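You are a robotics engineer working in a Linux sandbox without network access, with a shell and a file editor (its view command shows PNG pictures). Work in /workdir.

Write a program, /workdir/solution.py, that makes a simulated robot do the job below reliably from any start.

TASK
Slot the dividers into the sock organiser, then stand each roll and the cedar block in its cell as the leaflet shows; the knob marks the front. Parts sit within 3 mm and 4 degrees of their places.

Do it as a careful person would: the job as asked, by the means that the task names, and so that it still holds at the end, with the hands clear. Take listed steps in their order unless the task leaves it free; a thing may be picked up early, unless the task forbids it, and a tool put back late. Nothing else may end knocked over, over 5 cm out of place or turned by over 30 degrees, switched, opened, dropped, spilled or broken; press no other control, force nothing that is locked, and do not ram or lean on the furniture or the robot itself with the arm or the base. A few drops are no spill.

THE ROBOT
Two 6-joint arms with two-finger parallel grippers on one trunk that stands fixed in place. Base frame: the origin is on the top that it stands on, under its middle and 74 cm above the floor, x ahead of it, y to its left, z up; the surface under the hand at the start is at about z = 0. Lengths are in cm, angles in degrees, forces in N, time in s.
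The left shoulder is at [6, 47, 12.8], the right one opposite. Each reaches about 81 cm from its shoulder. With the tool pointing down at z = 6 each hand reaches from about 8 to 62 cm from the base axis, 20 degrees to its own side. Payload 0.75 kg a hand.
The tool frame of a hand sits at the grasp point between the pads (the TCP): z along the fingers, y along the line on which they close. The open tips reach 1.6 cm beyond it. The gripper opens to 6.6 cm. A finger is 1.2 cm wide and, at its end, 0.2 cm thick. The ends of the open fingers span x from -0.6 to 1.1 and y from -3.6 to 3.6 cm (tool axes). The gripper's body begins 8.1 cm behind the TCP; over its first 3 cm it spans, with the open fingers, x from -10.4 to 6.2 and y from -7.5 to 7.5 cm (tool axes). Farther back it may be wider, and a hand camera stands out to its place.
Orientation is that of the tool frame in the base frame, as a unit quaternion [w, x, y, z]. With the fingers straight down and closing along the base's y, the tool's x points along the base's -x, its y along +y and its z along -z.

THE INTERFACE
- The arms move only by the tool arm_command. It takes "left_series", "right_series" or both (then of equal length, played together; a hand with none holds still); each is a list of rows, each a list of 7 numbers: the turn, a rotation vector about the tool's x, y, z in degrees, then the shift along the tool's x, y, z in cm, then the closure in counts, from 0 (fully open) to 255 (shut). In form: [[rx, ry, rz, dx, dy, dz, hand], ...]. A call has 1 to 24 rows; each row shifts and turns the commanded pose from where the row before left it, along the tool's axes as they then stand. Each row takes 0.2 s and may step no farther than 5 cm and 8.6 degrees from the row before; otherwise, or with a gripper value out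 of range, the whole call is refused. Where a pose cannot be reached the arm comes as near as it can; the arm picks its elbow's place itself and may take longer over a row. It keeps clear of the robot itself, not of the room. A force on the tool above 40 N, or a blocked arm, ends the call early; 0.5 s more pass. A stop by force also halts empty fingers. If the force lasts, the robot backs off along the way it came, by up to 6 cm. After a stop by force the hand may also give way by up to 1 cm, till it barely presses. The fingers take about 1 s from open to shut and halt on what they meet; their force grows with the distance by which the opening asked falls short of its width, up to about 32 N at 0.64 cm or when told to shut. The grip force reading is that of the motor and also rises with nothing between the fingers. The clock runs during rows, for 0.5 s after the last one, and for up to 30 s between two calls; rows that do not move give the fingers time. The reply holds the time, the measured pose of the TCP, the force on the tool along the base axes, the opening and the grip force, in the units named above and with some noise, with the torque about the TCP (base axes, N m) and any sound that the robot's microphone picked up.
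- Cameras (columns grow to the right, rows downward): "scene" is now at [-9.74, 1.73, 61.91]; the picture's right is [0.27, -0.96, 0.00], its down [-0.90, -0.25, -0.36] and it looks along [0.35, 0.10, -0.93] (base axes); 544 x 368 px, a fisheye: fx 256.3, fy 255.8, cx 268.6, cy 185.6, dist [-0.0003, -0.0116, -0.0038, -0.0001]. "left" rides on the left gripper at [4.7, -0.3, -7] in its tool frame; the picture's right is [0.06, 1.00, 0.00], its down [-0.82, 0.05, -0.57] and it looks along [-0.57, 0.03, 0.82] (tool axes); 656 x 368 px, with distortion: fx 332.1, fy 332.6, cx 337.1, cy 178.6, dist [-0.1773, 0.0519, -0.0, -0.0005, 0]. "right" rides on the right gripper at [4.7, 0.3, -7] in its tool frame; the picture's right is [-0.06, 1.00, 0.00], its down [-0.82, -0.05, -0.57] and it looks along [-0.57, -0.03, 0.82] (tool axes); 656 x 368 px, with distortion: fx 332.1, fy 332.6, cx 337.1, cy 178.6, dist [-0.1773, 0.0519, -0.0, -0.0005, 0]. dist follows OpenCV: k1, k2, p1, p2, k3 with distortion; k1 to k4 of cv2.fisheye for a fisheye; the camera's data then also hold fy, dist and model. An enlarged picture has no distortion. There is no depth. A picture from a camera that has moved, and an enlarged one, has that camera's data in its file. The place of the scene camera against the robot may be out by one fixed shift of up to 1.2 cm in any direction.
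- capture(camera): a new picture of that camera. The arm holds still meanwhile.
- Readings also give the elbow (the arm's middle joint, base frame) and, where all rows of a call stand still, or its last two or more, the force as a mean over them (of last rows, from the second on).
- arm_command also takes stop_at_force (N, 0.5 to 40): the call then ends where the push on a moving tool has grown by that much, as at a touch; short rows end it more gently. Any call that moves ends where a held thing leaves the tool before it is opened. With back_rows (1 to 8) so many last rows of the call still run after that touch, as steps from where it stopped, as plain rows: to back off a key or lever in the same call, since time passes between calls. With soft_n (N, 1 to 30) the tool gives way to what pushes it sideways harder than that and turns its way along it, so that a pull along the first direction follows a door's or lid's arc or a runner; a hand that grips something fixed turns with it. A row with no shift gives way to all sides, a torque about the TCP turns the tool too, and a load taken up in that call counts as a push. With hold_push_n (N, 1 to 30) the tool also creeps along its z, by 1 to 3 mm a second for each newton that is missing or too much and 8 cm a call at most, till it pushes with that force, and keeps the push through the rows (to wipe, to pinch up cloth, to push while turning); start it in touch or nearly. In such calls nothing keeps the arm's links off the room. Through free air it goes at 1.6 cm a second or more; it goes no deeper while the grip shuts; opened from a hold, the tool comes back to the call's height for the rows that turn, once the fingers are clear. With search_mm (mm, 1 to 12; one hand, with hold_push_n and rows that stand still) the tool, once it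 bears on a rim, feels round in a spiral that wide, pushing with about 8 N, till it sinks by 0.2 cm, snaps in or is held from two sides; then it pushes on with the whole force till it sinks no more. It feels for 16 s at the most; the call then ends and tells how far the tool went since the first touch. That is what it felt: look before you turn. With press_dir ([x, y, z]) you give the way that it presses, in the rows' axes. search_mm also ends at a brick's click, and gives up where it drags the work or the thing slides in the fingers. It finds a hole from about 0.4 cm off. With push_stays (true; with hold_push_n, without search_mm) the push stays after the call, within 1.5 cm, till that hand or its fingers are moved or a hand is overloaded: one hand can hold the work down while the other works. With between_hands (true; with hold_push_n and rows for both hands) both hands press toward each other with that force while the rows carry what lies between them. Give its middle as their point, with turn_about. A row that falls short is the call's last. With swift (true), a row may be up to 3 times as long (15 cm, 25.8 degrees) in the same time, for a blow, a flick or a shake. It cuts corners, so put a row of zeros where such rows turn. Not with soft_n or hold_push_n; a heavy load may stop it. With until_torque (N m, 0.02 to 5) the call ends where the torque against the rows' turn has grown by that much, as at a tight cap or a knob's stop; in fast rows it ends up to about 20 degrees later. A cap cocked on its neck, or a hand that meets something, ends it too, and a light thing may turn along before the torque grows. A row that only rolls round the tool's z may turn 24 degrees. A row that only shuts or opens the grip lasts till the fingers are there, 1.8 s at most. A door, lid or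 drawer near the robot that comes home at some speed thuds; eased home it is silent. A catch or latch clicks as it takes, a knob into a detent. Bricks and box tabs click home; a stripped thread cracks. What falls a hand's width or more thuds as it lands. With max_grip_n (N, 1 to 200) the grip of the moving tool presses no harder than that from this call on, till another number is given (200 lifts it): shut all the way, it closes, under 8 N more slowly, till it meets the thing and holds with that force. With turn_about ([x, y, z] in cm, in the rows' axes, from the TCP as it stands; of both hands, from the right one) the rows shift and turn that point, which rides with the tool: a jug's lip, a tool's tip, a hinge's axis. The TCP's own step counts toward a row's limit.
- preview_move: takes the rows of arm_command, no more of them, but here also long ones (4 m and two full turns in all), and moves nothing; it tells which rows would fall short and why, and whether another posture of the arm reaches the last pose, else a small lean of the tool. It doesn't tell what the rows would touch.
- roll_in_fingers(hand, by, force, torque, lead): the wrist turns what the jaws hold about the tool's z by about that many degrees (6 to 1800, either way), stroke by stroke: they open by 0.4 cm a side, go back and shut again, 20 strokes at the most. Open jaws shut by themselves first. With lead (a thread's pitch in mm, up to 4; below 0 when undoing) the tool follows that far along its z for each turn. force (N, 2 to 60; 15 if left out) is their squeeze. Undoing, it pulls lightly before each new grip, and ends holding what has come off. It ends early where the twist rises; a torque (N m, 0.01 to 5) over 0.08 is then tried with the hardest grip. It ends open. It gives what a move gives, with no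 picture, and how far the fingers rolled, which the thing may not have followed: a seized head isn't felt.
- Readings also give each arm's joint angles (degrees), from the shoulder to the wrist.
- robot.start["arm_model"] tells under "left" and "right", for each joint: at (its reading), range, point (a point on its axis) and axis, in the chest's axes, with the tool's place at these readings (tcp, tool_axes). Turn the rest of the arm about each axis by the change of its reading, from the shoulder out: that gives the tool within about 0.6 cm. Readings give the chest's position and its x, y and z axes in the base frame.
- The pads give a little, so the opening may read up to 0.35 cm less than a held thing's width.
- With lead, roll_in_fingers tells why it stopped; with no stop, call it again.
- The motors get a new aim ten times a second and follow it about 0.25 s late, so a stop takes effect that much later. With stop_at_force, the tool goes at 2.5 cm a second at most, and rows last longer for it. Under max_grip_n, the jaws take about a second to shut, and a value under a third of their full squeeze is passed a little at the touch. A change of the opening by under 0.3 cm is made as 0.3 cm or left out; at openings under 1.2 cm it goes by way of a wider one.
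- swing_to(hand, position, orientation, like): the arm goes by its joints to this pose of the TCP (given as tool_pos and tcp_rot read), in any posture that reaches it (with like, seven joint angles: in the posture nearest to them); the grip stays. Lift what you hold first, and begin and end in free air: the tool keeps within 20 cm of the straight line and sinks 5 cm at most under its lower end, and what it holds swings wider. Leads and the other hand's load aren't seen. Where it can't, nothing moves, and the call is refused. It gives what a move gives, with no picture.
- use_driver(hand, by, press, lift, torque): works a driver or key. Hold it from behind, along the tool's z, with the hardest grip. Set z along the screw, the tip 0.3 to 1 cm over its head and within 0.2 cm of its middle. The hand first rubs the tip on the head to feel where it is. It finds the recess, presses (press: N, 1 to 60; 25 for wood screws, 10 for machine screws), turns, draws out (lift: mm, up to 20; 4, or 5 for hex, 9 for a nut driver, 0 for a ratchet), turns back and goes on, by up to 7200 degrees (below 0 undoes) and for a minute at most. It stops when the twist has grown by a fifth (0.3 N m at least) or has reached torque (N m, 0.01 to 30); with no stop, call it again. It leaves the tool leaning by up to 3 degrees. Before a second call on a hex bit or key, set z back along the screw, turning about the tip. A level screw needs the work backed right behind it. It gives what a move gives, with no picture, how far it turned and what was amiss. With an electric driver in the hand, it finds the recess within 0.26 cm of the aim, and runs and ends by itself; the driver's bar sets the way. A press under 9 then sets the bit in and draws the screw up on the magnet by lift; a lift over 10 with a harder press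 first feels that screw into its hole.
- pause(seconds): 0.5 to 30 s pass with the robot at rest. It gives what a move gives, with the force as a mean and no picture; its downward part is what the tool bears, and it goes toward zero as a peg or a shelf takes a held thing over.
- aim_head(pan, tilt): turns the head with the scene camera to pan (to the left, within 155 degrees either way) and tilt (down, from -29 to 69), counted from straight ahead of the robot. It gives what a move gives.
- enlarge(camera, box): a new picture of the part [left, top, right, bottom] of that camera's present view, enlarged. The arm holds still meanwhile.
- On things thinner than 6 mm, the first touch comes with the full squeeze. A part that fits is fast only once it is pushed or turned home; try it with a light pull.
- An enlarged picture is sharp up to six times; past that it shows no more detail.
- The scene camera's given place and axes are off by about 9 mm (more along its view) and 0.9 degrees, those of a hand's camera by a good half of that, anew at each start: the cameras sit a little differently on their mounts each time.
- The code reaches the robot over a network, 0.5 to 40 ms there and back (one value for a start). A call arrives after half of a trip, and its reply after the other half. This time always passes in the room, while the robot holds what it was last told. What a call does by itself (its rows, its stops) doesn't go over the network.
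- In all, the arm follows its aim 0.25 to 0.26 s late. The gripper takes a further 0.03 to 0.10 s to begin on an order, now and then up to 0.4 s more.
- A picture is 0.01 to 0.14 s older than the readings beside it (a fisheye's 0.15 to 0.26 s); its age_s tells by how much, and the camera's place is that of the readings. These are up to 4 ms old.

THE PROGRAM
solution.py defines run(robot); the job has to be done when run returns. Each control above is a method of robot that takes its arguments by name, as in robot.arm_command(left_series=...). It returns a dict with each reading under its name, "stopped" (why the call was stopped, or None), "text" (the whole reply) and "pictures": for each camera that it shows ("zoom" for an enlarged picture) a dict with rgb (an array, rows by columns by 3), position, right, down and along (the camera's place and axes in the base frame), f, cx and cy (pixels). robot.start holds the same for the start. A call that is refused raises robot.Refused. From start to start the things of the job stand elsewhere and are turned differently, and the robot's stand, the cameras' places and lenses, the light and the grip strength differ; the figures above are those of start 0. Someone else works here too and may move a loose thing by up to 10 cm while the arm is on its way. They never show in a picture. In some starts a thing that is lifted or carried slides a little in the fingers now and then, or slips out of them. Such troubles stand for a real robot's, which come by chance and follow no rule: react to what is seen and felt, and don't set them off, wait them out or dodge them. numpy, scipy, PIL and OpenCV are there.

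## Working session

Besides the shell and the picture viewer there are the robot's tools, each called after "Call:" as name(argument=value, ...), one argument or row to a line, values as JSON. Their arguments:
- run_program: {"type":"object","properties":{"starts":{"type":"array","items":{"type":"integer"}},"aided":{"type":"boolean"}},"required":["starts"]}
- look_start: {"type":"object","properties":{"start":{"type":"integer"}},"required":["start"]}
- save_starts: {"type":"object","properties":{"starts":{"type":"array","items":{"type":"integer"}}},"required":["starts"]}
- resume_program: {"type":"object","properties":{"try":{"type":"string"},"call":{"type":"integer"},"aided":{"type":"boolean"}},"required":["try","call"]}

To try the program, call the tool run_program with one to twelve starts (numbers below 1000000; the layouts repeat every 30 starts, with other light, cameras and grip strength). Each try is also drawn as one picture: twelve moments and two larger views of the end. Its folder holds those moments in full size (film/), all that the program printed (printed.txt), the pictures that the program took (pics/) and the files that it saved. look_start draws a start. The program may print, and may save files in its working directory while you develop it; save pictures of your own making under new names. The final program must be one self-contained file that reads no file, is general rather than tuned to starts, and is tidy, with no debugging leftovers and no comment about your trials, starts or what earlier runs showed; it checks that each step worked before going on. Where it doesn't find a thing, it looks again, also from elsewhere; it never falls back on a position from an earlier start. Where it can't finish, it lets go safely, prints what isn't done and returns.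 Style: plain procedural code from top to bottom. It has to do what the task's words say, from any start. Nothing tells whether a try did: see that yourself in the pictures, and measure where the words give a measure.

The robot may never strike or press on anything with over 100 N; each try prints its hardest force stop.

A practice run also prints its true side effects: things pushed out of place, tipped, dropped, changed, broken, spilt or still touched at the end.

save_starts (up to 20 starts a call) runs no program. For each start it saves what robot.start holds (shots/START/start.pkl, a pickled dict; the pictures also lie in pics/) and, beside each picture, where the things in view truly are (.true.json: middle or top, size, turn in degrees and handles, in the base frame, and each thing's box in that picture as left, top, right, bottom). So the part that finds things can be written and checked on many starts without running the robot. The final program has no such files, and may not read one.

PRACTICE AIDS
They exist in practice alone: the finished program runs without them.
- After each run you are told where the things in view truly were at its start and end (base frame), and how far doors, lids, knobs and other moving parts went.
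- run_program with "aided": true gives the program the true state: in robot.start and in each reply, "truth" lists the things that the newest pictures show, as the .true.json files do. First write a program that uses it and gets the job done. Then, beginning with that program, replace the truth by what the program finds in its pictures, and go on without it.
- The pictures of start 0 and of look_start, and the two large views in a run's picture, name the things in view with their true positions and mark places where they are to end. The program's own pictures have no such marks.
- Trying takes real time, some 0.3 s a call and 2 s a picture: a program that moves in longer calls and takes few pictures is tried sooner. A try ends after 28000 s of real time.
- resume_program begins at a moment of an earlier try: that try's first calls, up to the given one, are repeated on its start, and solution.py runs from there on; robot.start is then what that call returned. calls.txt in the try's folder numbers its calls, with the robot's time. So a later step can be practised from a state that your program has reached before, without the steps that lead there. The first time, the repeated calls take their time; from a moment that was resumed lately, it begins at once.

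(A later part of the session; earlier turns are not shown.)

```bash
cd /workdir && cat src/60_plan.py src/70_act.py src/90_run.py
```

```text
# ---------------------------------------------------------------- planning

def hand_points(width):
    """Points on the fingers, the gripper's body and its camera."""
    share = np.linspace(0, 0.5, 4)[:, None, None, None]
    parts = [(share * part[:, None] + (1 - share) * part).reshape(-1, 3) for part in (FINGER, KNUCKLE)]
    finger = np.vstack(parts) + (0, width / 2, 0)
    body = np.mgrid[-10.4:6.2:9j, -7.5:7.5:7j, -8.1:-8.1:1j].reshape(3, -1).T
    return np.vstack([finger, finger * (1, -1, 1), body, CAMERA_BODY])


def clearance(state, points, apart_from):
    """How far points keep from the table, the things on it and what stands behind the organiser."""
    behind = apply(inverse(state['backdrop']), points)
    gaps = [points[:, 2].min(), (0.3 * behind[:, 2] - behind[:, 0]).min()]
    for thing in state['things']:
        if 'pose' in thing and thing is not apart_from:
            corners = corners_of([thing])
            near = ((points > corners.min(axis=0) - 2) & (points < corners.max(axis=0) + 2)).all(axis=1)
            gaps.append(-depth_in(points[near], thing).max(initial=-2))
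    return min(gaps)


def grips_of(thing):
    """Tool poses in a thing's frame, each with its cost, the cheapest first."""
    if thing['kind'] in ROLLS:
        spots, tilts = [(0, 0, thing['shape']['height'] / 2 - 1.75)], range(-45, 46, 5)
    else:
        alongs = (-10, -3.5, 3.5, 10) if thing['kind'] == 'long' else (-6, -0.8, 0, 0.8, 6)
        spots, tilts = [(along, 0, 0.3) for along in alongs], range(-25, 26, 5)
    grips = [((tilt / (12 if thing['kind'] in ROLLS else 9)) ** 2 + (spot[0] / 4) ** 2, frame(spot, tool_turn(0, tilt)) @ frame(-TIP))
             for spot in spots for tilt in tilts]
    return sorted(grips, key=lambda grip: grip[0])


def postures(state, arm, thing, pose, grip, width):
    """The ways to have a grip on a thing at a pose: cost, the pose with the thing turned alike, and the wrist's roll."""
    load, points, found = apply(inverse(grip), thing['shape']['corners']), hand_points(width), []
    for yaw in range(0, 360, 15 if thing['kind'] in ROLLS else 180):
        turned = pose @ level(0, 0, 0, yaw)
        tool = turned @ grip
        high = solve_joints(arm, lifted(tool, load, CLEAR + 1)) if tool[2, 2] < -0.6 and abs(tool[2, 1]) < 0.2 else None
        low = None if high is None else solve_joints(arm, tool)
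        if low is None:
            continue
        elbow_out = max(abs(forward(arm, angles)[2][2, 1]) for angles in (low, high)) - abs(arm['points'][1, 1])
        gap = clearance(state, apply(tool, points), thing)
        if elbow_out < 3 and gap > 0.1:
            found.append(((low[5] / 70) ** 2 + (25 / high[2]) ** 4 + 0.4 / min(gap, 1.5), turned, low[5]))
    return found


def plan_transfer(state, thing, start, goal):
    """The cheapest way for one arm to take a thing from one pose to another."""
    best, shape = {'cost': np.inf}, thing['shape']
    for cost, grip in grips_of(thing):
        for arm in (state[hand] for hand in HANDS if cost + 1 < best['cost']):
            ends = postures(state, arm, thing, goal, grip, shape['release'])
            for first, begin, roll in postures(state, arm, thing, start, grip, shape['approach']) if ends else []:
                for second, end, later in ends:
                    total = cost + first + second + ((later - roll) / 120) ** 2
                    if total < best['cost'] and (thing['kind'] in ROLLS or abs(later - roll) < 150):
                        best = {'cost': total, 'arm': arm, 'grip': grip, 'start': begin, 'goal': end}
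    return best


def stopovers(state, thing):
    """Free places where one arm can leave a thing for the other."""
    if thing['kind'] in ROLLS:
        places = [level(-INSIDE[0] - 9, y, thing['shape']['height'] / 2) for y in (-6, 0, 6)]
    else:
        places = slots_of(thing['kind'])
    places = [state['organiser']['pose'] @ place for place in places]
    others = [other for other in state['things'][1:] if 'pose' in other and other['kind'] not in ('long', 'short') or
              'pose' in other and other['kind'] == thing['kind']]
    return [place for place in places
            if all(np.linalg.norm(other['pose'][:2, 3] - place[:2, 3]) > 6.5 for other in others)]


def slots_of(kind):
    height = FLOOR + BOARD_HEIGHT / 2
    if kind == 'long':
        return [level(x, 0, height, 90) for x in LONG_SLOTS[::-1]]
    return [level(0, y, height) for y in SHORT_SLOTS]


def plan_step(state, thing):
    """The next transfer that brings a thing to its place, directly or by way of a stopover."""
    goal = state['organiser']['pose'] @ thing['place']
    best = plan_transfer(state, thing, thing['pose'], goal)
    for place in stopovers(state, thing) if best['cost'] > RELAY_COST + 3 else []:
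        second = plan_transfer(state, thing, place, goal)
        first = plan_transfer(state, thing, thing['pose'], place) if second['cost'] < best['cost'] else second
        if first['cost'] + second['cost'] + RELAY_COST < best['cost']:
            best = {**first, 'cost': first['cost'] + second['cost'] + RELAY_COST}
    return best if 'arm' in best else None


# ---------------------------------------------------------------- picking and placing

def calibrate(state, arm):
    """Learn how the hand's camera sits by the fingers, and the arm's errors from two views of the organiser."""
    organiser, side = state['organiser'], np.sign(arm['points'][0, 1])
    for x, y, yaw in ((-5, 9, -40), (2, 12, -100)):
        travel(state, arm, organiser['pose'] @ frame((x, y * side, 20), tool_turn(yaw * side, 5)))
        take_readings(state, state['robot'].pause(seconds=0.5))
        view = take_picture(state, arm['name'])
        if 'grey' not in arm['camera']:
            arm['camera']['pose'] = arm['pose'] @ inverse(forward(arm, arm['angles'])[0]) @ camera_pose(view)
            fit([view], [arm], [], [(arm['camera'], spread_of(0.4, 0.3))])
            arm['mount'] = inverse(arm['pose']) @ arm['camera']['pose']
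        observe(state, [view], [organiser], [], 200)
        learn_grey(state, view)
    park(state, arm)


def grip_spread(arm, doubt, swing):
    """The freedom of a held thing: it slides along the pads and swings about the fingertips."""
    spread = spread_of(np.array([0.3, 0.08, 0.3]) * doubt, (1.5 * doubt, swing, 0.5 * doubt), arm['pose'][:3, :3])
    lever = arm['held']['pose'][:3, 3] - apply(arm['pose'], TIP)
    spread[:3, 3:] = np.radians(np.cross(spread[3:, 3:].T, lever)).T
    return spread


def look(state, arm, thing, spread):
    """Measure a thing and what stands round it with the hand's and the scene camera; tells whether it was there."""
    organiser, around, free = state['organiser'], [], [(thing, spread)]
    for other in state['things']:
        reach = 24 if other is organiser else 13
        if other is not thing and 'pose' in other and np.linalg.norm(other['pose'][:2, 3] - thing['pose'][:2, 3]) < reach:
            around.append(other)
            if other.get('carrier') is None:
                free.append((other, standing_spread(0.15, 0.3)))
    second = state.get('watcher') or 'scene'
    shown = corners_of([thing] + around) if second == 'scene' else apply(thing['pose'], thing['shape']['corners'] * 1.4)
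    views = [take_picture(state, arm['name']), take_picture(state, second, shown)]
    observe(state, views, [thing] + around, free)
    thing['ev'] = evidence(state, views, thing)
    return evidence(state, views, thing) > SEEN


def holds(arm, thing):
    return abs(arm['width'] + 0.13 - thing['shape']['width']) < 0.1 + 0.1 * thing['shape']['width']


def let_go(state, arm, width):
    """Open the fingers and draw them up."""
    set_opening(state, arm, width)
    if arm['held']:
        arm['held']['carrier'], arm['held'] = None, None
    lift(state, arm, 4)


def pick(state, arm, thing, grip):
    """Take a thing up; tells what went wrong, if anything did."""
    set_opening(state, arm, thing['shape']['approach'])
    if travel(state, arm, raised(thing['pose'] @ grip, 3.6)):
        return 'the hand could not get to it'
    thing.update(carrier=None, placed=False)
    if not look(state, arm, thing, standing_spread(0.5, 1)):
        forget(thing)
        return 'it was not where it had been'
    tool = thing['pose'] @ grip
    lower(state, arm, tool, 0.9, 0.15)
    print('at grasp', offset(arm['pose'], tool))
    set_opening(state, arm, 0)
    if not holds(arm, thing):
        let_go(state, arm, thing['shape']['approach'])
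        return 'the fingers missed it'
    grip = inverse(arm['pose']) @ thing['pose']
    grip[1, 3] -= apply(grip, apply(inverse(grip), TIP) * (1, 0, 1))[1]
    thing.update(carrier=arm, grip=grip)
    arm['held'] = thing
    lift(state, arm, 4)
    return None


def tool_for(state, thing, place, height):
    """The tool pose that has the held thing at some height over a place in the organiser's frame."""
    return raised(state['organiser']['pose'] @ place, height) @ inverse(thing['grip'])


def miss_of(state, thing, place):
    return offset(inverse(state['organiser']['pose']) @ thing['pose'], place)


def post_watcher(state, arm, place):
    """A short divider shows edge-on to its own hand and to the scene camera, so the other hand looks from the side."""
    other = state[OTHER[arm['name']]]
    side = np.sign(other['points'][0, 1])
    pose = state['organiser']['pose'] @ frame((0, place[1, 3] + 21 * side, 21), tool_turn(-90 * side, 45))
    set_opening(state, other, OPENING)
    state['watcher'] = None if travel(state, other, pose) else other['name']


def straighten(state, arm, thing, place, grip):
    """Rest a divider that has swung in the fingers on the rims, which turns it level again."""
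    level_grip = inverse(frame(apply(inverse(thing['grip']), TIP), grip[:3, :3]) @ frame(-TIP))
    dip = (inverse(level_grip) @ thing['grip'])[2, 0]
    shift = -np.sign(dip) * 0.7 if thing['kind'] == 'long' else np.sign(place[0, 0]) * 0.9
    thing['grip'], rest = level_grip, place @ level(shift, 0, 0)
    move(state, arm, [drawn_in(arm, tool_for(state, thing, rest, height + 14 * abs(dip))) for height in (6.5, 5.6)], 1.5)
    lower(state, arm, tool_for(state, thing, rest, 5.0), 0.6)
    lift(state, arm, 2)
    look(state, arm, thing, grip_spread(arm, 1, 3))
    print('straightened', offset(thing['grip'], level_grip))


def enter(state, arm, thing, place, grip, gate):
    """Lower a held divider past the height at which it meets its slots, trying anew while it catches on them."""
    aim = frame((-0.04 * (thing['kind'] == 'short'), 0, 0)) @ place
    for _ in range(8):
        lower(state, arm, tool_for(state, thing, aim, gate - 0.9), 0.35)
        print('free', miss_of(state, thing, place))
        if not holds(arm, thing) or not look(state, arm, thing, grip_spread(arm, 0.4, 3)):
            return False
        print('entered', gate, miss_of(state, thing, place), 'swung', offset(inverse(thing['grip']), grip)[4].round(1), truth_of(state, thing))
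        if corners_of([thing])[:, 2].max() < RIM + gate - 0.4:
            return True
        lift(state, arm, gate + 2.2 - miss_of(state, thing, place)[2])
        if gate == GATES['long'][0] and np.linalg.norm(offset(inverse(thing['grip']), grip)[3:]) > 6:
            straighten(state, arm, thing, place, grip)
        move(state, arm, [drawn_in(arm, tool_for(state, thing, aim, gate + height)) for height in (2.3, 1.5)], 1.5)
        if not holds(arm, thing) or not look(state, arm, thing, grip_spread(arm, 0.4, 1.5)):
            return False
    return False


def put(state, arm, thing, place, grip):
    """Set the held thing down at a place in the organiser's frame; tells what went wrong, if anything did."""
    aside = frame((0.8 * (thing['kind'] == 'short'), 0, 0))
    stopped = travel(state, arm, tool_for(state, thing, aside @ place, 7))
    if not holds(arm, thing):
        return 'it slipped out of the fingers'
    if stopped:
        return 'the hand could not get to its place'
    if thing['kind'] == 'short':
        post_watcher(state, arm, place)
    before = thing['grip']
    if not look(state, arm, thing, grip_spread(arm, 1, 3)) and not look(state, arm, thing, grip_spread(arm, 3, 10)):
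        return 'it could not be seen in the hand'
    print('above', miss_of(state, thing, place), 'slid', offset(thing['grip'], before), truth_of(state, thing))
    if thing['kind'] in ROLLS:
        lower(state, arm, tool_for(state, thing, place, 1.2), 1.0)
        if not holds(arm, thing) or not look(state, arm, thing, grip_spread(arm, 0.5, 2)):
            return 'it slipped out of the fingers'
        print('low', miss_of(state, thing, place), 'slid', offset(thing['grip'], before))
        lower(state, arm, tool_for(state, thing, place, 0.1), 0.4, 0.11)
    elif all(enter(state, arm, thing, place, grip, gate) for gate in GATES[thing['kind']]):
        lower(state, arm, tool_for(state, thing, place, -0.1), 0.6)
    else:
        return 'it did not go into its slots'
    print('down', miss_of(state, thing, place))
    let_go(state, arm, thing['shape']['release'])
    thing['pose'] = frame((0, 0, 0.0)) @ state['organiser']['pose'] @ place
    if not look(state, arm, thing, spread_of((0.2, 0.2, 0.05 if thing['kind'] in ROLLS else 0.3), 0.5)):
        return 'it was not where it had been put'
    print('left', miss_of(state, thing, place))
    return None


# ---------------------------------------------------------------- the job

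def is_placed(state, thing):
    miss = miss_of(state, thing, thing['place'])
    return np.linalg.norm(miss[:3]) < 0.23 and lean_of(thing['pose']) < 3


def transfer(state, thing):
    """Bring a thing one step nearer to its place; tells what went wrong, if anything did."""
    step = plan_step(state, thing)
    if step is None:
        return 'no hand can reach it'
    arm, place = step['arm'], inverse(state['organiser']['pose']) @ step['goal']
    print('=====', len(state['robot'].log), thing['kind'], describe(step))
    park(state, state[OTHER[arm['name']]])
    thing['pose'] = step['start']
    trouble = pick(state, arm, thing, step['grip']) or put(state, arm, thing, place, step['grip'])
    state['watcher'] = None
    if arm['held']:
        let_go(state, arm, thing['shape']['approach'])
    if not trouble and is_placed(state, thing):
        thing.update(placed=True, carrier=state['organiser'])
    return trouble


def run(robot):
    organiser = {'kind': 'organiser', 'shape': organiser_shape()}
    dividers = [{'kind': 'long', 'shape': divider_shape(27.8, SHORT_SLOTS, 1), 'place': place} for place in slots_of('long')]
    dividers += [{'kind': 'short', 'shape': divider_shape(19.8, LONG_SLOTS, -1), 'place': place} for place in slots_of('short')]
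    rolls = [{'kind': kind, 'shape': roll_shape(kind)} for kind in CONTENTS]
    state = {'robot': robot, 'eye': {'correction': np.eye(4)}, 'organiser': organiser, 'things': [organiser, *dividers, *rolls],
             **{hand: make_arm(robot.start, hand) for hand in HANDS}}
    DBG['state'] = state
    take_readings(state, robot.aim_head(pan=0, tilt=58))
    if not survey(state):
        print('Nothing is done: the organiser was not found.')
        return
    cells = read_leaflet(table_view(state, apply(state['backdrop'], (7, -14, 0))[:2], (8, 24)))
    for roll, cell in zip(rolls, cells):
        roll['place'] = level(*cell, FLOOR + roll['shape']['height'] / 2)
    for hand in HANDS[::-1]:
        calibrate(state, state[hand])
    for thing in dividers + rolls:
        for _ in range(6):
            if thing.get('placed'):
                break
            trouble = transfer(state, thing) if 'pose' in thing else 'it was not found'
            print('RESULT', trouble, truth_of(state, thing) if 'pose' in thing else '', round(thing.get('ev', 0), 2))
            if trouble:
                survey(state)
                print('lost', [t['kind'] for t in state['things'] if 'pose' not in t])
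                if trouble == 'it was not found':
                    break
        if not thing.get('placed') and thing['kind'] not in ROLLS:
            break
    survey(state)
    print('not done', [t['kind'] for t in dividers + rolls if not t.get('placed')])
```

```bash
cd /workdir && cat dev/logwrap.py dev/hooks.py dev/lib.py dev/an11.py dev/an10.py; ls runs | tail -8; for n in 3 5; do echo START $n; grep -E '^(=====|RESULT|STOP|SOUND|lost|rated|ratings|not done|cpu)' runs/019_start$n/out.txt | cut -c1-190; done
```

```text
import pickle, time
np.set_printoptions(precision=2,suppress=True,linewidth=200)
class Log:
    def __init__(s,robot): s.robot=robot; s.log=[('start',{},robot.start)]; s.start=robot.start; s.Refused=robot.Refused
    def __getattr__(s,n):
        def f(**k):
            r=getattr(s.robot,n)(**k); s.log.append((n,k,{**r,'pictures':{c:{a:b for a,b in p.items() if a!='rgb'} for c,p in r.get('pictures',{}).items()}}))
            if r.get('stopped'): print('STOP',len(s.log)-1,r['stopped'])
            if 'sound' in r.get('text','') or 'thud' in r.get('text',''): print('SOUND',len(s.log)-1,[l for l in r['text'].split('\n') if 'sound' in l or 'thud' in l])
            return r
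        return f
    def save(s): pickle.dump(s.log,open('log.pkl','wb'))
_p=print
def print(*a):
    open('out.txt','a').write(' '.join(map(str,a))+'\n')
_run=run
def run(robot):
    robot=Log(robot); t0=time.process_time(); t1=time.time()
    try: _run(robot)
    finally: robot.save(); print('cpu',round(time.process_time()-t0),'wall',round(time.time()-t1))
def describe(p):
    g=p['grip']; return f"{p['arm']['name'][0]} c{p['cost']:.1f} al{apply(g,TIP)[0]:.1f} ti{np.degrees(np.arctan2(g[0,2],-g[2,2])):.0f} yaw{yaw_of(p['start']):.0f}>{yaw_of(p['goal']):.0f} {p['start'][:2,3].round()}>{p['goal'][:2,3].round()}"
_fit=fit; _n=[0]; DBG={'save':True}
def overlay(view,things,scenery,scale=1.0):
    im=cv2.resize(np.ascontiguousarray(view['rgb'][:,:,::-1]),None,fx=scale,fy=scale,interpolation=cv2.INTER_CUBIC)
    for k,t in enumerate(things):
        r=visible_edges(view,t,scenery)
        for a in project(view,view['camera']['pose'],r[:,0]):
            cv2.circle(im,tuple((((a+.5)*scale-.5)*8).astype(int).tolist()),5,[(0,0,255),(0,255,0),(255,255,0),(255,0,255),(0,255,255)][k%5],-1,cv2.LINE_AA,3)
    return im
def fit(views,things,scenery,free,guesses=120):
    old=[b['pose'].copy() for b,_ in free]
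    c=_fit(views,things,scenery,free,guesses); _n[0]+=1
    if len(views)<3: print(f'  fit{_n[0]}@{len(DBG["state"]["robot"].log)}',' '.join(f"{t.get('kind',t.get('name'))[:3]}:{t['seen']}/{t['support']:.2f}" for t in things),'|',' '.join(f"{b.get('name',b.get('kind','cam'))[:3]}{offset(b['pose'],o)}" for (b,_),o in list(zip(free,old))[:3]))
    if DBG["save"] and len(views)<3:
        for i,v in enumerate(views): cv2.imwrite(f'fit{_n[0]:03d}_{i}.jpg',overlay(v,things,scenery),[1,92])
    return c
def truth_of(state,thing):
    """truth of thing relative to the organiser, from the newest reply"""
    T=next((r['truth'] for _,_,r in state['robot'].log[::-1] if r.get('truth')),None)
    if T is None: return ''
    o=[t for _,_,r in state['robot'].log[::-1] for t in r.get('truth',[]) if t['name']=='sock organiser'][0]
    O=level(*o['centre'][:2],0,o['yaw']+90)@level(1.2,0,0); mine=inverse(state['organiser']['pose'])@thing['pose']
    t=min(T,key=lambda t:np.linalg.norm(apply(inverse(O),t['centre'])-mine[:3,3])+(t['name']=='sock organiser')*9)
    return f"{thing['kind']} est {mine[:3,3]} true {apply(inverse(O),t['centre'])} tilt {t['tilt']} org {o['centre'][:2]} {o['yaw']}"
import glob,pickle,time,sys,os
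for _f in sorted(glob.glob('/workdir/src/*.py')): exec(compile(open(_f).read(),_f,'exec'))
np.set_printoptions(precision=2,suppress=True,linewidth=220)
def overlay(view,things,scenery,scale=1.5,crop=None):
    im=cv2.resize(np.ascontiguousarray(view['rgb'][:,:,::-1]),None,fx=scale,fy=scale,interpolation=cv2.INTER_CUBIC)
    for k,t in enumerate(things):
        r=visible_edges(view,t,scenery)
        for a in project(view,view['camera']['pose'],r[:,0]):
            cv2.circle(im,tuple((((a+.5)*scale-.5)*8).astype(int).tolist()),8,[(0,0,255),(0,255,0),(255,255,0),(255,0,255),(0,255,255)][k%5],-1,cv2.LINE_AA,3)
    return im
def montage(ims,cols,out='/workdir/view/a.png'):
    H=max(i.shape[0] for i in ims);W=max(i.shape[1] for i in ims); rows=(len(ims)+cols-1)//cols
    G=np.zeros((rows*H,cols*W,3),np.uint8)
    for k,i in enumerate(ims): G[k//cols*H:k//cols*H+i.shape[0],k%cols*W:k%cols*W+i.shape[1]]=i
    cv2.imwrite(out,G)
def read_pose(r,h):
    w,x,y,z=r[h+'_tcp_rot']; return frame(r[h+'_tool_pos'],Rotation.from_quat([x,y,z,w]).as_matrix())
if os.path.exists('/workdir/view/a.png'): os.remove('/workdir/view/a.png')
exec(open('dev/lib.py').read())
log=pickle.load(open(sys.argv[1]+'/log.pkl','rb'))
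a,b=map(int,sys.argv[2].split('-')); name=sys.argv[3]
for i in range(a,b):
    n,k,r=log[i]
    if n=='enlarge' and r.get('truth'):
        o=[t for t in r['truth'] if t['name']=='sock organiser']
        print(i,[(t['centre'],t['yaw'],t['tilt']) for t in r['truth'] if name in t['name'] and t['centre'][2]>4.7],[(t['centre'][:2],t['yaw']) for t in o])
exec(open('dev/lib.py').read())
log=pickle.load(open(sys.argv[1]+'/log.pkl','rb'))
for rng in sys.argv[2:]:
  a,b=map(int,rng.split('-')); print()
  for i in range(a,b):
    n,k,r=log[i]
    if n!='arm_command': print(i,n); continue
    h='left' if 'left_series' in k else 'right'; R=np.array(k[h+'_series']); P=read_pose(r,h)
    print(i,h[0],len(R),'cmd',P[:3,:3]@R[:,3:6].sum(0),int(R[-1,6]),'pos',P[:3,3],'F',np.array(r[h+'_ft_force']),r[h+'_gripper_width'],r['stopped'] or '')
017_start2
017_start3
018_start2
018_start3
019_start11
019_start2
019_start3
019_start5
START 3
ratings []
rated long [(0.64, [43.0, 35.0]), (0.61, [39.0, 35.0]), (0.47, [42.0, 42.0]), (0.44, [43.0, 28.0]), (0.45, [43.0, 33.0]), (0.47, [42.0, 37.0]), (0.45, [42.0, 39.0]), (0.43, [39.0, 28.0])]
rated short [(0.67, [31.0, 34.0]), (0.7, [27.0, 34.0]), (0.68, [43.0, 31.0]), (0.73, [42.0, 39.0]), (0.26, [42.0, 34.0]), (0.23, [29.0, 34.0]), (0.21, [33.0, 34.0]), (0.2, [38.0, 37.0]), (0.
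rated white [(0.92, [34.0, -37.0]), (0.72, [42.0, -20.0]), (0.46, [45.0, -21.0]), (0.33, [36.0, -38.0]), (0.39, [39.0, -41.0]), (0.31, [47.0, -22.0]), (0.3, [46.0, 30.0]), (0.43, [47.0, 33.0
rated black [(0.97, [42.0, -37.0]), (0.78, [26.0, -29.0]), (0.45, [41.0, -36.0]), (0.36, [39.0, -34.0]), (0.31, [44.0, -38.0]), (0.34, [28.0, -30.0]), (0.26, [32.0, -14.0]), (0.06, [25.0, -1
rated yellow [(1.09, [26.0, -37.0]), (0.25, [27.0, -39.0]), (0.22, [24.0, -35.0]), (0.08, [23.0, -34.0]), (0.04, [24.0, -37.0]), (0.06, [28.0, -36.0])]
rated green [(0.98, [42.0, -29.0]), (0.33, [44.0, -30.0]), (0.29, [40.0, -28.0]), (0.08, [39.0, -26.0]), (0.06, [42.0, -27.0]), (0.03, [44.0, -28.0])]
rated cedar [(1.16, [34.0, -29.0]), (0.33, [36.0, -30.0]), (0.32, [32.0, -27.0]), (0.04, [35.0, -27.0]), (0.07, [31.0, -27.0]), (0.06, [49.0, -27.0])]
rated purple [(0.71, [26.0, -21.0]), (0.27, [28.0, -22.0]), (0.12, [24.0, -20.0]), (0.02, [26.0, -18.0]), (0.03, [24.0, -22.0]), (0.05, [26.0, -23.0])]
rated red [(1.1, [34.0, -21.0]), (0.3, [32.0, -20.0]), (0.27, [36.0, -21.0]), (0.04, [35.0, -18.0]), (0.03, [36.0, -19.0]), (0.01, [47.0, 41.0])]
===== 25 long l c3.0 al-3.5 ti0 yaw-87>-89 [43. 35.]>[39.  2.]
RESULT None long est [ 3.34 -0.    3.22] true [3.4 0.  3.3] tilt 0 org [36.5, 2.0] -90.0 0.79
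===== 81 long l c2.6 al-3.5 ti0 yaw-87>-89 [39. 35.]>[33.  2.]
RESULT None long est [-3.41  0.03  3.28] true [-3.4  0.   3.3] tilt 0 org [36.5, 2.0] -90.0 0.78
===== 115 short l c14.4 al-0.8 ti0 yaw-87>1 [26. 34.]>[36.  2.]
RESULT None short est [-0.01 -0.02  3.19] true [0.  0.1 3.3] tilt 0 org [36.5, 2.0] -90.0 0.73
===== 166 short r c5.2 al-6.0 ti5 yaw1>1 [36.  2.]>[36. -5.]
RESULT None short est [-0.05 -6.91  3.16] true [ 0.  -7.   3.3] tilt 0 org [36.5, 2.0] -90.0 0.72
===== 212 short l c3.4 al-0.8 ti0 yaw-87>1 [30. 34.]>[36.  2.]
RESULT None short est [-0.01  0.1   3.14] true [ 0.1 -0.1  3.3] tilt 0 org [36.5, 2.0] -90.0 0.72
RESULT it was not found  0
ratings [('long', 0.73), ('long', 0.72), ('short', 0.7), ('short', 0.81), ('white', 0.94), ('white', 0.81), ('black', 0.97), ('black', 0.78), ('yellow', 1.09), ('green', 0.98), ('cedar', 1.1
rated short [(0.7, [34.0, 34.0]), (0.0, [33.0, -2.0]), (0.64, [40.0, 6.0]), (0.59, [33.0, 6.0]), (0.12, [40.0, 0.0]), (0.67, [40.0, 3.0])]
lost []
ratings [('long', 0.72), ('long', 0.71), ('short', 0.71), ('short', 0.81), ('short', 0.7), ('white', 0.94), ('white', 0.81), ('black', 0.98), ('black', 0.79), ('yellow', 1.09), ('green', 0.9
not done ['short', 'white', 'white', 'black', 'black', 'yellow', 'green', 'cedar', 'purple', 'red']
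cpu 31 wall 216
START 5
ratings []
rated long [(0.64, [42.0, 37.0]), (0.56, [38.0, 37.0]), (0.46, [42.0, 35.0]), (0.48, [42.0, 39.0]), (0.43, [42.0, 30.0]), (0.46, [42.0, 44.0]), (0.46, [42.0, 32.0]), (0.46, [42.0, 41.0])]
rated short [(0.69, [30.0, 37.0]), (0.7, [26.0, 37.0]), (0.52, [30.0, 35.0]), (0.6, [34.0, 37.0]), (0.22, [28.0, 36.0]), (0.2, [32.0, 37.0]), (0.18, [41.0, 35.0]), (0.16, [41.0, 33.0]), (0.2
rated white [(0.87, [35.0, -36.0]), (0.39, [37.0, -37.0]), (0.67, [43.0, -19.0]), (0.41, [40.0, -39.0]), (0.44, [45.0, -20.0]), (0.34, [48.0, -21.0]), (0.41, [47.0, 34.0]), (0.35, [42.0, -13
rated black [(1.0, [43.0, -35.0]), (0.84, [27.0, -27.0]), (0.42, [42.0, -34.0]), (0.35, [40.0, -33.0]), (0.3, [45.0, -37.0]), (0.3, [29.0, -29.0]), (0.23, [24.0, -25.0]), (0.28, [33.0, -12.0
rated yellow [(1.09, [27.0, -36.0]), (0.25, [28.0, -37.0]), (0.24, [25.0, -34.0]), (0.07, [24.0, -33.0]), (0.06, [26.0, -38.0]), (0.03, [25.0, -36.0])]
rated green [(0.95, [43.0, -27.0]), (0.35, [45.0, -28.0]), (0.26, [41.0, -26.0]), (0.13, [39.0, -25.0]), (0.06, [43.0, -25.0]), (0.03, [45.0, -26.0])]
rated cedar [(1.15, [35.0, -27.0]), (0.33, [37.0, -29.0]), (0.31, [33.0, -26.0]), (0.05, [36.0, -26.0]), (0.02, [33.0, -29.0]), (0.05, [32.0, -25.0])]
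rated purple [(0.7, [27.0, -19.0]), (0.21, [29.0, -20.0]), (0.12, [25.0, -18.0]), (0.03, [48.0, 32.0]), (0.02, [27.0, -17.0]), (0.06, [46.0, 31.0])]
rated red [(1.11, [35.0, -19.0]), (0.26, [37.0, -20.0]), (0.33, [33.0, -18.0]), (0.03, [36.0, -17.0]), (0.11, [31.0, -18.0]), (0.03, [37.0, -18.0])]
===== 25 long l c3.4 al-3.5 ti0 yaw-90>-90 [42. 37.]>[41.  4.]
RESULT None long est [ 3.42 -0.11  3.15] true [ 3.4 -0.1  3.3] tilt 0 org [36.5, 2.0] -90.0 0.74
===== 76 long l c3.0 al-3.5 ti0 yaw-90>-90 [38. 37.]>[34.  4.]
RESULT None long est [-3.34  0.07  3.18] true [-3.3  0.   3.3] tilt 0 org [36.5, 2.0] -90.0 0.74
===== 113 short l c14.8 al-0.8 ti0 yaw-90>0 [26. 37.]>[37.  4.]
RESULT None short est [0.   0.05 3.22] true [0.  0.1 3.3] tilt 0 org [36.5, 2.0] -90.0 0.68
===== 191 short r c6.2 al-6.0 ti10 yaw-0>0 [37.  4.]>[37. -3.]
RESULT None short est [-0.03 -6.89  3.11] true [ 0.  -6.9  3.3] tilt 0 org [36.5, 2.0] -90.0 0.72
===== 249 short l c3.7 al-0.8 ti0 yaw-90>0 [30. 37.]>[37.  4.]
RESULT None short est [0.09 0.1  3.15] true [0.  0.1 3.3] tilt 0 org [36.5, 2.0] -90.0 0.65
===== 301 short l c2.9 al0.0 ti-5 yaw-90>0 [34. 37.]>[37. 11.]
RESULT None short est [0.05 7.08 3.15] true [-0.1  7.1  3.3] tilt 0 org [36.5, 2.0] -90.0 0.63
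===== 355 white r c8.0 al0.0 ti30 yaw30>45 [ 35. -36.]>[44.  7.]
RESULT None white est [6.58 3.31 4.37] true [6.6 3.4 4.4] tilt 0 org [36.5, 2.0] -90.0 0.68
===== 388 white r c8.9 al0.0 ti0 yaw75>90 [ 43. -19.]>[18.  4.]
RESULT None white est [-19.14  -0.1    3.59] true [-19.2  -0.1   3.6] tilt 0 org [36.5, 2.0] -90.0 0.52
===== 417 white l c1.7 al0.0 ti0 yaw-75>-75 [18.  3.]>[44. 14.]
RESULT None white est [ 6.71 10.42  4.4 ] true [ 6.8 10.4  4.4] tilt 0 org [36.5, 2.0] -90.0 0.72
===== 448 black r c4.6 al0.0 ti20 yaw15>60 [ 43. -35.]>[37.  7.]
RESULT it was not where it had been put black est [0.07 3.38 4.38] true [0.1 4.  4.4] tilt 0 org [36.5, 2.0] -90.0 0.31
ratings [('long', 0.68), ('long', 0.71), ('short', 0.71), ('short', 0.69), ('short', 0.64), ('white', 0.73), ('white', 0.72), ('black', 0.3), ('black', 0.89), ('yellow', 1.09), ('green', 0.9
rated black [(0.44, [37.0, 7.0]), (0.23, [40.0, 9.0]), (0.29, [34.0, 7.0]), (0.0, [11.0, -51.0]), (0.13, [11.0, -46.0]), (0.07, [26.0, -14.0])]
lost []
===== 488 black l c1.7 al0.0 ti0 yaw-45>-45 [37.  7.]>[37.  7.]
RESULT it slipped out of the fingers black est [0.11 3.37 9.28] true [0.3 3.1 4.4] tilt 0 org [36.5, 2.0] -90.0 0.19
ratings [('long', 0.68), ('long', 0.7), ('short', 0.72), ('short', 0.69), ('short', 0.69), ('white', 0.67), ('white', 0.72), ('black', 0.08), ('black', 0.88), ('yellow', 1.09), ('green', 0.9
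rated black [(0.09, [37.0, 7.0]), (0.55, [37.0, 6.0]), (0.43, [35.0, 6.0]), (0.17, [40.0, 9.0]), (0.33, [33.0, -12.0]), (0.0, [11.0, -51.0])]
lost []
===== 520 black l c2.9 al0.0 ti5 yaw0>-45 [37.  6.]>[37.  7.]
RESULT it was not where it had been  0.3
ratings [('long', 0.63), ('long', 0.7), ('short', 0.71), ('short', 0.69), ('short', 0.66), ('white', 0.72), ('white', 0.72), ('black', 0.88), ('yellow', 1.09), ('green', 0.96), ('cedar', 1.1
rated black [(0.53, [37.0, 7.0]), (0.44, [35.0, 6.0]), (0.16, [40.0, 9.0]), (0.33, [33.0, -12.0]), (0.06, [26.0, -14.0]), (0.0, [11.0, -51.0])]
lost []
===== 530 black l c2.9 al0.0 ti5 yaw-45>-45 [37.  7.]>[37.  7.]
RESULT it was not where it had been put black est [0.08 3.46 4.38] true [-0.1  3.3  4.4] tilt 0 org [36.5, 2.0] -90.0 0.31
ratings [('long', 0.69), ('long', 0.7), ('short', 0.71), ('short', 0.7), ('short', 0.66), ('white', 0.75), ('white', 0.72), ('black', 0.31), ('black', 0.88), ('yellow', 1.1), ('green', 0.98)
rated black [(0.31, [37.0, 7.0]), (0.48, [34.0, 6.0]), (0.32, [33.0, -12.0]), (0.2, [39.0, 8.0]), (0.0, [11.0, -51.0]), (0.06, [26.0, -14.0])]
lost []
===== 572 black l c1.4 al0.0 ti0 yaw-75>-45 [34.  6.]>[37.  7.]
RESULT it was not where it had been  0.16
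ratings [('long', 0.66), ('long', 0.7), ('short', 0.71), ('short', 0.7), ('short', 0.66), ('white', 0.73), ('white', 0.72), ('black', 0.89), ('yellow', 1.09), ('green', 0.96), ('cedar', 1.15
rated black [(0.46, [34.0, 6.0]), (0.51, [37.0, 7.0]), (0.35, [33.0, -12.0]), (0.18, [39.0, 8.0]), (0.29, [26.0, -14.0]), (0.0, [11.0, -51.0])]
lost []
===== 582 black l c2.6 al0.0 ti5 yaw-45>-45 [37.  7.]>[37.  7.]
RESULT None black est [-0.02  3.5   4.38] true [-0.1  3.5  4.4] tilt 0 org [36.5, 2.0] -90.0 0.37
===== 613 black r c7.7 al0.0 ti0 yaw45>75 [ 27. -27.]>[18.  4.]
RESULT None black est [-18.96  -0.05   3.59] true [-19.    0.3   3.6] tilt 0 org [36.5, 2.0] -90.0 0.43
===== 644 black l c1.1 al0.0 ti0 yaw-60>-45 [18.  4.]>[37. 14.]
RESULT it slipped out of the fingers black est [ 0.23 10.53  5.58] true [ 0.4 10.5  4.4] tilt 0 org [36.5, 2.0] -90.0 0.33
ratings [('long', 0.67), ('long', 0.7), ('short', 0.71), ('short', 0.7), ('short', 0.66), ('white', 0.72), ('white', 0.76), ('black', 0.58), ('black', 0.46), ('yellow', 1.09), ('green', 0.97
rated black [(0.47, [38.0, 14.0]), (0.55, [38.0, 14.0]), (0.31, [34.0, 15.0]), (0.33, [33.0, -12.0]), (0.0, [11.0, -51.0]), (0.24, [33.0, 17.0])]
lost []
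===== 676 black l c2.8 al0.0 ti0 yaw-45>-45 [38. 14.]>[37. 14.]
RESULT None black est [-0.01 10.59  4.38] true [-0.2 10.3  4.4] tilt 0 org [36.5, 2.0] -90.0 0.4
===== 710 yellow r c8.3 al0.0 ti20 yaw60>15 [ 27. -36.]>[31.  7.]
RESULT it could not be seen in the hand yellow est [-6.34  3.31 10.44] true [-6.4  3.   4.4] tilt 0 org [36.5, 2.0] -90.0 0.28
ratings [('long', 0.67), ('long', 0.67), ('short', 0.71), ('short', 0.7), ('short', 0.69), ('white', 0.72), ('white', 0.76), ('black', 0.0), ('black', 0.53), ('yellow', 0.0), ('green', 0.96)
rated black [(0.61, [37.0, 7.0]), (0.35, [34.0, 7.0]), (0.36, [39.0, 6.0]), (0.36, [39.0, 9.0]), (0.21, [35.0, 9.0]), (0.21, [10.0, -45.0])]
rated yellow [(0.0, [31.0, 7.0]), (0.62, [31.0, 7.0]), (0.13, [32.0, 9.0]), (0.26, [30.0, 6.0]), (0.06, [31.0, 5.0]), (0.26, [30.0, 8.0])]
lost []
===== 736 yellow l c3.5 al0.0 ti0 yaw-30>-15 [31.  7.]>[31.  7.]
RESULT it was not where it had been put yellow est [-6.63  3.63  4.38] true [-6.8  3.9  4.4] tilt 0 org [36.5, 2.0] -90.0 0.34
ratings [('long', 0.67), ('long', 0.69), ('short', 0.71), ('short', 0.71), ('short', 0.66), ('white', 0.72), ('white', 0.72), ('black', 0.61), ('black', 0.57), ('yellow', 0.75), ('green', 0.
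lost []
===== 772 yellow l c2.3 al0.0 ti0 yaw-15>-15 [30.  7.]>[31.  7.]
RESULT None yellow est [-6.58  3.51  4.38] true [-6.5  3.5  4.4] tilt 0 org [36.5, 2.0] -90.0 0.66
===== 801 green r c8.4 al0.0 ti5 yaw-0>60 [ 43. -27.]>[18.  4.]
RESULT it slipped out of the fingers green est [-19.02  -0.01   4.74] true [-19.    0.2   3.6] tilt 0 org [36.5, 2.0] -90.0 0.3
ratings [('long', 0.67), ('long', 0.68), ('short', 0.71), ('short', 0.71), ('short', 0.66), ('white', 0.71), ('white', 0.72), ('black', 0.61), ('black', 0.58), ('yellow', 0.74), ('green', 0.
rated green [(0.32, [18.0, 4.0]), (0.14, [20.0, 4.0]), (0.09, [16.0, 3.0]), (0.05, [49.0, 28.0]), (0.02, [18.0, 6.0]), (0.03, [19.0, 1.0])]
lost ['green']
RESULT it was not found  0.3
ratings [('long', 0.67), ('long', 0.68), ('short', 0.72), ('short', 0.71), ('short', 0.66), ('white', 0.72), ('white', 0.72), ('black', 0.61), ('black', 0.57), ('yellow', 0.78), ('cedar', 1.
rated green [(0.34, [18.0, 4.0]), (0.13, [20.0, 4.0]), (0.09, [16.0, 3.0]), (0.05, [49.0, 28.0]), (0.02, [18.0, 6.0]), (0.03, [19.0, 1.0])]
lost ['green']
===== 840 cedar r c1.6 al0.0 ti0 yaw30>30 [ 35. -27.]>[31.  0.]
STOP 850 stopped in row 7 (right hand): the held thing left the tool; the commanded pose is now the measured one
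RESULT it slipped out of the fingers cedar est [-6.54 -3.5  10.86] true [-3.4  0.1  3.3] tilt 0 org [36.5, 2.0] -90.0 0.98
ratings [('long', 0.67), ('long', 0.66), ('short', 0.72), ('short', 0.71), ('short', 0.66), ('white', 0.72), ('white', 0.72), ('black', 0.61), ('black', 0.57), ('yellow', 0.78), ('cedar', 0.
rated green [(0.31, [18.0, 4.0]), (0.14, [20.0, 4.0]), (0.09, [16.0, 3.0]), (0.05, [49.0, 28.0]), (0.02, [18.0, 6.0]), (0.03, [19.0, 1.0])]
rated cedar [(0.0, [31.0, 0.0]), (1.14, [35.0, -27.0]), (0.38, [37.0, -28.0]), (0.31, [34.0, -26.0]), (0.09, [32.0, -25.0]), (0.03, [33.0, -28.0])]
lost ['green']
===== 860 cedar r c1.7 al0.0 ti0 yaw30>30 [ 35. -27.]>[31.  0.]
RESULT None cedar est [-6.7  -3.51  4.29] true [-6.7 -3.5  4.3] tilt 0 org [36.5, 2.0] -90.0 0.64
===== 889 purple r c0.7 al0.0 ti0 yaw45>45 [ 27. -19.]>[37. -7.]
RESULT None purple est [  0.06 -10.45   4.57] true [  0.  -10.4   4.6] tilt 0 org [36.5, 2.0] -90.0 0.65
===== 919 red r c1.8 al0.0 ti5 yaw30>0 [ 35. -19.]>[44. -7.]
RESULT None red est [  6.7  -10.59   4.58] true [  6.8 -10.6   4.6] tilt 0 org [36.5, 2.0] -90.0 0.88
ratings [('long', 0.63), ('long', 0.66), ('short', 0.71), ('short', 0.71), ('short', 0.66), ('white', 0.71), ('white', 0.72), ('black', 0.61), ('black', 0.57), ('yellow', 0.76), ('cedar', 0.
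rated green [(0.3, [18.0, 4.0]), (0.14, [20.0, 4.0]), (0.11, [16.0, 3.0]), (0.06, [49.0, 28.0]), (0.03, [18.0, 6.0]), (0.03, [19.0, 1.0])]
not done ['black', 'green']
cpu 104 wall 667
```

```bash
cd /workdir && ls runs/019_start5 | head -20; grep -n -E 'fit|=====|above|low|down|left' runs/019_start5/out.txt | awk '/===== 448/,/===== 520/' | cut -c1-250;  grep -n -E 'fit|=====|above|low|down|left' runs/019_start5/out.txt | awk '/===== 710/,/===== 736/' | cut -c1-250; grep -n -E 'fit|=====|above|low|down|left' runs/019_start5/out.txt | awk '/===== 801/,/===== 840/' | cut -c1-250
```

```text
calls.txt
film
film.png
fit001_0.jpg
fit066_0.jpg
fit067_0.jpg
fit068_0.jpg
fit069_0.jpg
fit070_0.jpg
fit071_0.jpg
fit072_0.jpg
fit072_1.jpg
fit073_0.jpg
fit073_1.jpg
fit074_0.jpg
fit074_1.jpg
fit075_0.jpg
fit075_1.jpg
fit076_0.jpg
fit076_1.jpg
151:===== 448 black r c4.6 al0.0 ti20 yaw15>60 [ 43. -35.]>[37.  7.]
152:  fit120@454 bla:80/0.48 gre:86/0.58 ced:54/0.93 | rig[-0.06  0.03 -0.01  0.02  0.04  0.03] bla[-0.2   0.14  0.    0.    0.   -0.  ] gre[ 0.02 -0.02  0.    0.    0.   -0.  ]
154:  fit121@464 bla:79/0.33 org:678/0.68 lon:102/0.41 lon:210/0.81 sho:63/0.80 sho:120/0.76 sho:83/0.71 whi:31/0.62 whi:14/0.82 | rig[ 0.03 -0.02  0.18  0.09  0.03 -0.14] bla[ 0.07  0.03  0.36 -0.5  -0.05 -0.25] org[-0.01 -0.01  0.    0.    0.    0.
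155:above [ 0.03  0.09  6.66 -1.13  0.3  -0.21] slid [-0.12 -0.02 -0.15  0.37  0.47 -0.01] black est [ 0.03  3.59 11.04] true [ 0.1  3.9 11.1] tilt 0 org [36.5, 2.0] -90.0
156:  fit122@473 bla:65/0.31 org:537/0.75 lon:72/0.40 lon:197/0.78 sho:35/0.83 sho:114/0.78 sho:71/0.75 whi:9/0.53 whi:29/0.33 | rig[-0.03  0.08  0.05  0.07 -0.03  0.12] bla[-0.05  0.05  0.08  0.2  -0.04  0.14] org[ 0.01 -0.    0.    0.    0.   -0.05
157:low [ 0.1   0.08  1.71  0.86 -0.44  0.05] slid [-0.09 -0.01 -0.19  0.31  0.35 -0.01]
158:down [-0.02  0.07 -0.02  0.16 -0.26 -0.03]
159:  fit123@481 bla:60/0.26 org:607/0.71 lon:123/0.42 lon:198/0.80 sho:45/0.80 sho:113/0.80 sho:98/0.79 whi:21/0.61 whi:38/0.55 | rig[ 0.04 -0.04  0.01  0.01  0.05 -0.02] bla[ 0.07 -0.12  0.   -0.01 -0.   -0.  ] org[-0.    0.    0.    0.    0.    0.
161:  fit124@485 org:621/0.78 | org[ 0.01 -0.01  0.    0.    0.    0.02]
162:ratings [('long', 0.68), ('long', 0.71), ('short', 0.71), ('short', 0.69), ('short', 0.64), ('white', 0.73), ('white', 0.72), ('black', 0.3), ('black', 0.89), ('yellow', 1.09), ('green', 0.96), ('cedar', 1.16), ('purple', 0.7), ('red', 1.12)]
165:===== 488 black l c1.7 al0.0 ti0 yaw-45>-45 [37.  7.]>[37.  7.]
166:  fit145@492 bla:84/0.33 org:680/0.77 lon:188/0.80 lon:197/0.82 sho:171/0.74 sho:120/0.80 sho:86/0.86 whi:33/0.61 whi:36/0.45 | lef[ 0.04 -0.01 -0.01 -0.09 -0.02  0.03] bla[-0.15  0.18  0.   -0.   -0.   -0.02] org[-0.    0.01  0.    0.    0.    0
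168:  fit146@502 bla:96/0.21 org:741/0.76 lon:147/0.74 lon:206/0.83 sho:166/0.76 sho:101/0.77 sho:111/0.76 whi:14/0.41 whi:71/0.55 | lef[ 0.02 -0.01 -0.01 -0.04 -0.03 -0.02] bla[ 0.02 -0.    0.06  0.83  0.79 -0.02] org[ 0. -0.  0.  0.  0. -0.]
169:  fit147@504 bla:92/0.38 org:742/0.75 lon:139/0.78 lon:205/0.84 sho:174/0.73 sho:105/0.71 sho:83/0.81 whi:10/0.28 whi:60/0.57 | lef[-0.    0.01  0.03 -0.04 -0.03  0.01] bla[-0.65  0.66  0.14  1.76  3.07  0.08] org[-0.    0.    0.    0.    0.   -0
170:above [-0.72  0.64  6.81  2.74  4.17  0.11] slid [ 0.94  0.   -0.17  0.88  4.67 -0.05] black est [-0.72  4.14 11.19] true [ 0.1  3.5 11. ] tilt 0 org [36.5, 2.0] -90.0
171:  fit148@512 bla:87/0.16 org:668/0.76 lon:121/0.38 lon:209/0.83 sho:168/0.75 sho:86/0.69 sho:119/0.76 whi:15/0.26 whi:45/0.48 | lef[-0.   -0.02 -0.03 -0.06 -0.03 -0.01] bla[ 0.04 -0.07 -0.03 -0.42 -0.29 -0.02] org[ 0.   -0.01  0.    0.    0.    0
173:  fit149@517 org:621/0.78 | org[0.   0.01 0.   0.   0.   0.  ]
174:ratings [('long', 0.68), ('long', 0.7), ('short', 0.72), ('short', 0.69), ('short', 0.69), ('white', 0.67), ('white', 0.72), ('black', 0.08), ('black', 0.88), ('yellow', 1.09), ('green', 0.97), ('cedar', 1.16), ('purple', 0.7), ('red', 1.12)]
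177:===== 520 black l c2.9 al0.0 ti5 yaw0>-45 [37.  6.]>[37.  7.]
252:===== 710 yellow r c8.3 al0.0 ti20 yaw60>15 [ 27. -36.]>[31.  7.]
253:  fit276@715 yel:80/0.72 ced:102/0.87 | rig[-0.05  0.05 -0.03  0.07 -0.01  0.06] yel[-0.    0.01  0.    0.    0.   -0.01] ced[-0.   -0.03  0.    0.    0.   -0.  ]
255:  fit277@725 yel:46/0.45 org:425/0.78 lon:41/0.84 lon:166/0.82 sho:76/0.81 sho:33/0.58 sho:23/0.83 whi:11/0.11 bla:0/0.00 bla:5/0.09 | rig[ 0.02 -0.04  0.12  0.04 -0.   -0.25] yel[-0.08 -0.06  0.19  0.21  0.16 -0.19] org[0.   0.01 0.   0.   0.   
256:  fit278@727 yel:46/0.47 org:425/0.78 lon:41/0.84 lon:167/0.83 sho:76/0.82 sho:33/0.58 sho:23/0.84 whi:11/0.10 bla:0/0.00 bla:5/0.10 | rig[ 0.   -0.    0.01  0.    0.01 -0.03] yel[-0.01 -0.    0.02  0.21 -0.05  0.04] org[-0.   -0.    0.    0.    
257:RESULT it could not be seen in the hand yellow est [-6.34  3.31 10.44] true [-6.4  3.   4.4] tilt 0 org [36.5, 2.0] -90.0 0.28
258:  fit279@733 org:604/0.80 | org[ 0.   -0.01  0.    0.    0.   -0.03]
259:ratings [('long', 0.67), ('long', 0.67), ('short', 0.71), ('short', 0.7), ('short', 0.69), ('white', 0.72), ('white', 0.76), ('black', 0.0), ('black', 0.53), ('yellow', 0.0), ('green', 0.96), ('cedar', 1.16), ('purple', 0.67), ('red', 1.12)]
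261:rated yellow [(0.0, [31.0, 7.0]), (0.62, [31.0, 7.0]), (0.13, [32.0, 9.0]), (0.26, [30.0, 6.0]), (0.06, [31.0, 5.0]), (0.26, [30.0, 8.0])]
263:===== 736 yellow l c3.5 al0.0 ti0 yaw-30>-15 [31.  7.]>[31.  7.]
287:===== 801 green r c8.4 al0.0 ti5 yaw-0>60 [ 43. -27.]>[18.  4.]
288:  fit329@806 gre:97/0.52 ced:54/0.91 red:50/0.84 | rig[-0.02 -0.06 -0.   -0.03  0.    0.  ] gre[-0.02 -0.    0.    0.    0.    0.04] ced[-0.05 -0.03  0.    0.    0.   -0.  ]
290:  fit330@816 gre:73/0.45 org:198/0.61 yel:0/0.00 | rig[ 0.07  0.05  0.13  0.15 -0.12 -0.09] gre[ 0.15  0.22  0.42  0.08  0.25 -0.07] org[-0.03 -0.01  0.    0.    0.    0.1 ]
291:  fit331@818 gre:74/0.48 org:199/0.68 yel:0/0.00 | rig[-0.02  0.02  0.04  0.05 -0.03 -0.05] gre[-0.02  0.04  0.03  0.31  0.46  0.01] org[ 0.03  0.    0.    0.    0.   -0.06]
292:above [ 0.23  0.24  7.22  0.02  0.31 -0.21] slid [-0.22  0.03 -0.27 -0.85  0.28 -0.01] green est [-18.77   0.24  10.82] true [-18.8   0.3  10.9] tilt 1 org [36.5, 2.0] -90.0
293:  fit332@827 gre:68/0.41 org:279/0.76 yel:0/0.00 | rig[ 0.01  0.01  0.01 -0.01 -0.02  0.02] gre[ 0.02  0.    0.02 -0.14 -0.06  0.01] org[ 0.02  0.02  0.    0.    0.   -0.09]
295:  fit333@832 org:608/0.79 | org[-0.03 -0.04  0.    0.    0.    0.03]
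296:ratings [('long', 0.67), ('long', 0.68), ('short', 0.71), ('short', 0.71), ('short', 0.66), ('white', 0.71), ('white', 0.72), ('black', 0.61), ('black', 0.58), ('yellow', 0.74), ('green', 0.3), ('cedar', 1.15), ('purple', 0.71), ('red', 1.12)]
300:  fit354@837 org:608/0.80 | org[ 0.01  0.01  0.    0.    0.   -0.  ]
301:ratings [('long', 0.67), ('long', 0.68), ('short', 0.72), ('short', 0.71), ('short', 0.66), ('white', 0.72), ('white', 0.72), ('black', 0.61), ('black', 0.57), ('yellow', 0.78), ('cedar', 1.15), ('purple', 0.69), ('red', 1.12)]
304:===== 840 cedar r c1.6 al0.0 ti0 yaw30>30 [ 35. -27.]>[31.  0.]
```

```bash
cd /workdir && cat dev/grid.py; cd runs/019_start5 && python3 ../../dev/grid.py /workdir/view/a.png 2 1.0 fit121_0.jpg fit121_1.jpg fit123_0.jpg fit123_1.jpg fit332_0.jpg fit332_1.jpg
```

```text
import sys,cv2,numpy as np
out=sys.argv[1]; cols=int(sys.argv[2]); sc=float(sys.argv[3]); fs=sys.argv[4:]
import os
if os.path.exists(out): os.remove(out)
ims=[cv2.imread(f) for f in fs]
ims=[cv2.resize(i,None,fx=sc,fy=sc,interpolation=cv2.INTER_CUBIC if sc>1 else cv2.INTER_AREA) for i in ims]
H=max(i.shape[0] for i in ims);W=max(i.shape[1] for i in ims)
rows=(len(ims)+cols-1)//cols
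G=np.zeros((rows*H,cols*W,3),np.uint8)
for k,i in enumerate(ims):
    cv2.putText(i,fs[k].split('/')[-1][:-4],(4,14),0,0.45,(0,255,255),1)
    G[k//cols*H:k//cols*H+i.shape[0],k%cols*W:k%cols*W+i.shape[1]]=i
cv2.imwrite(out,G)
```

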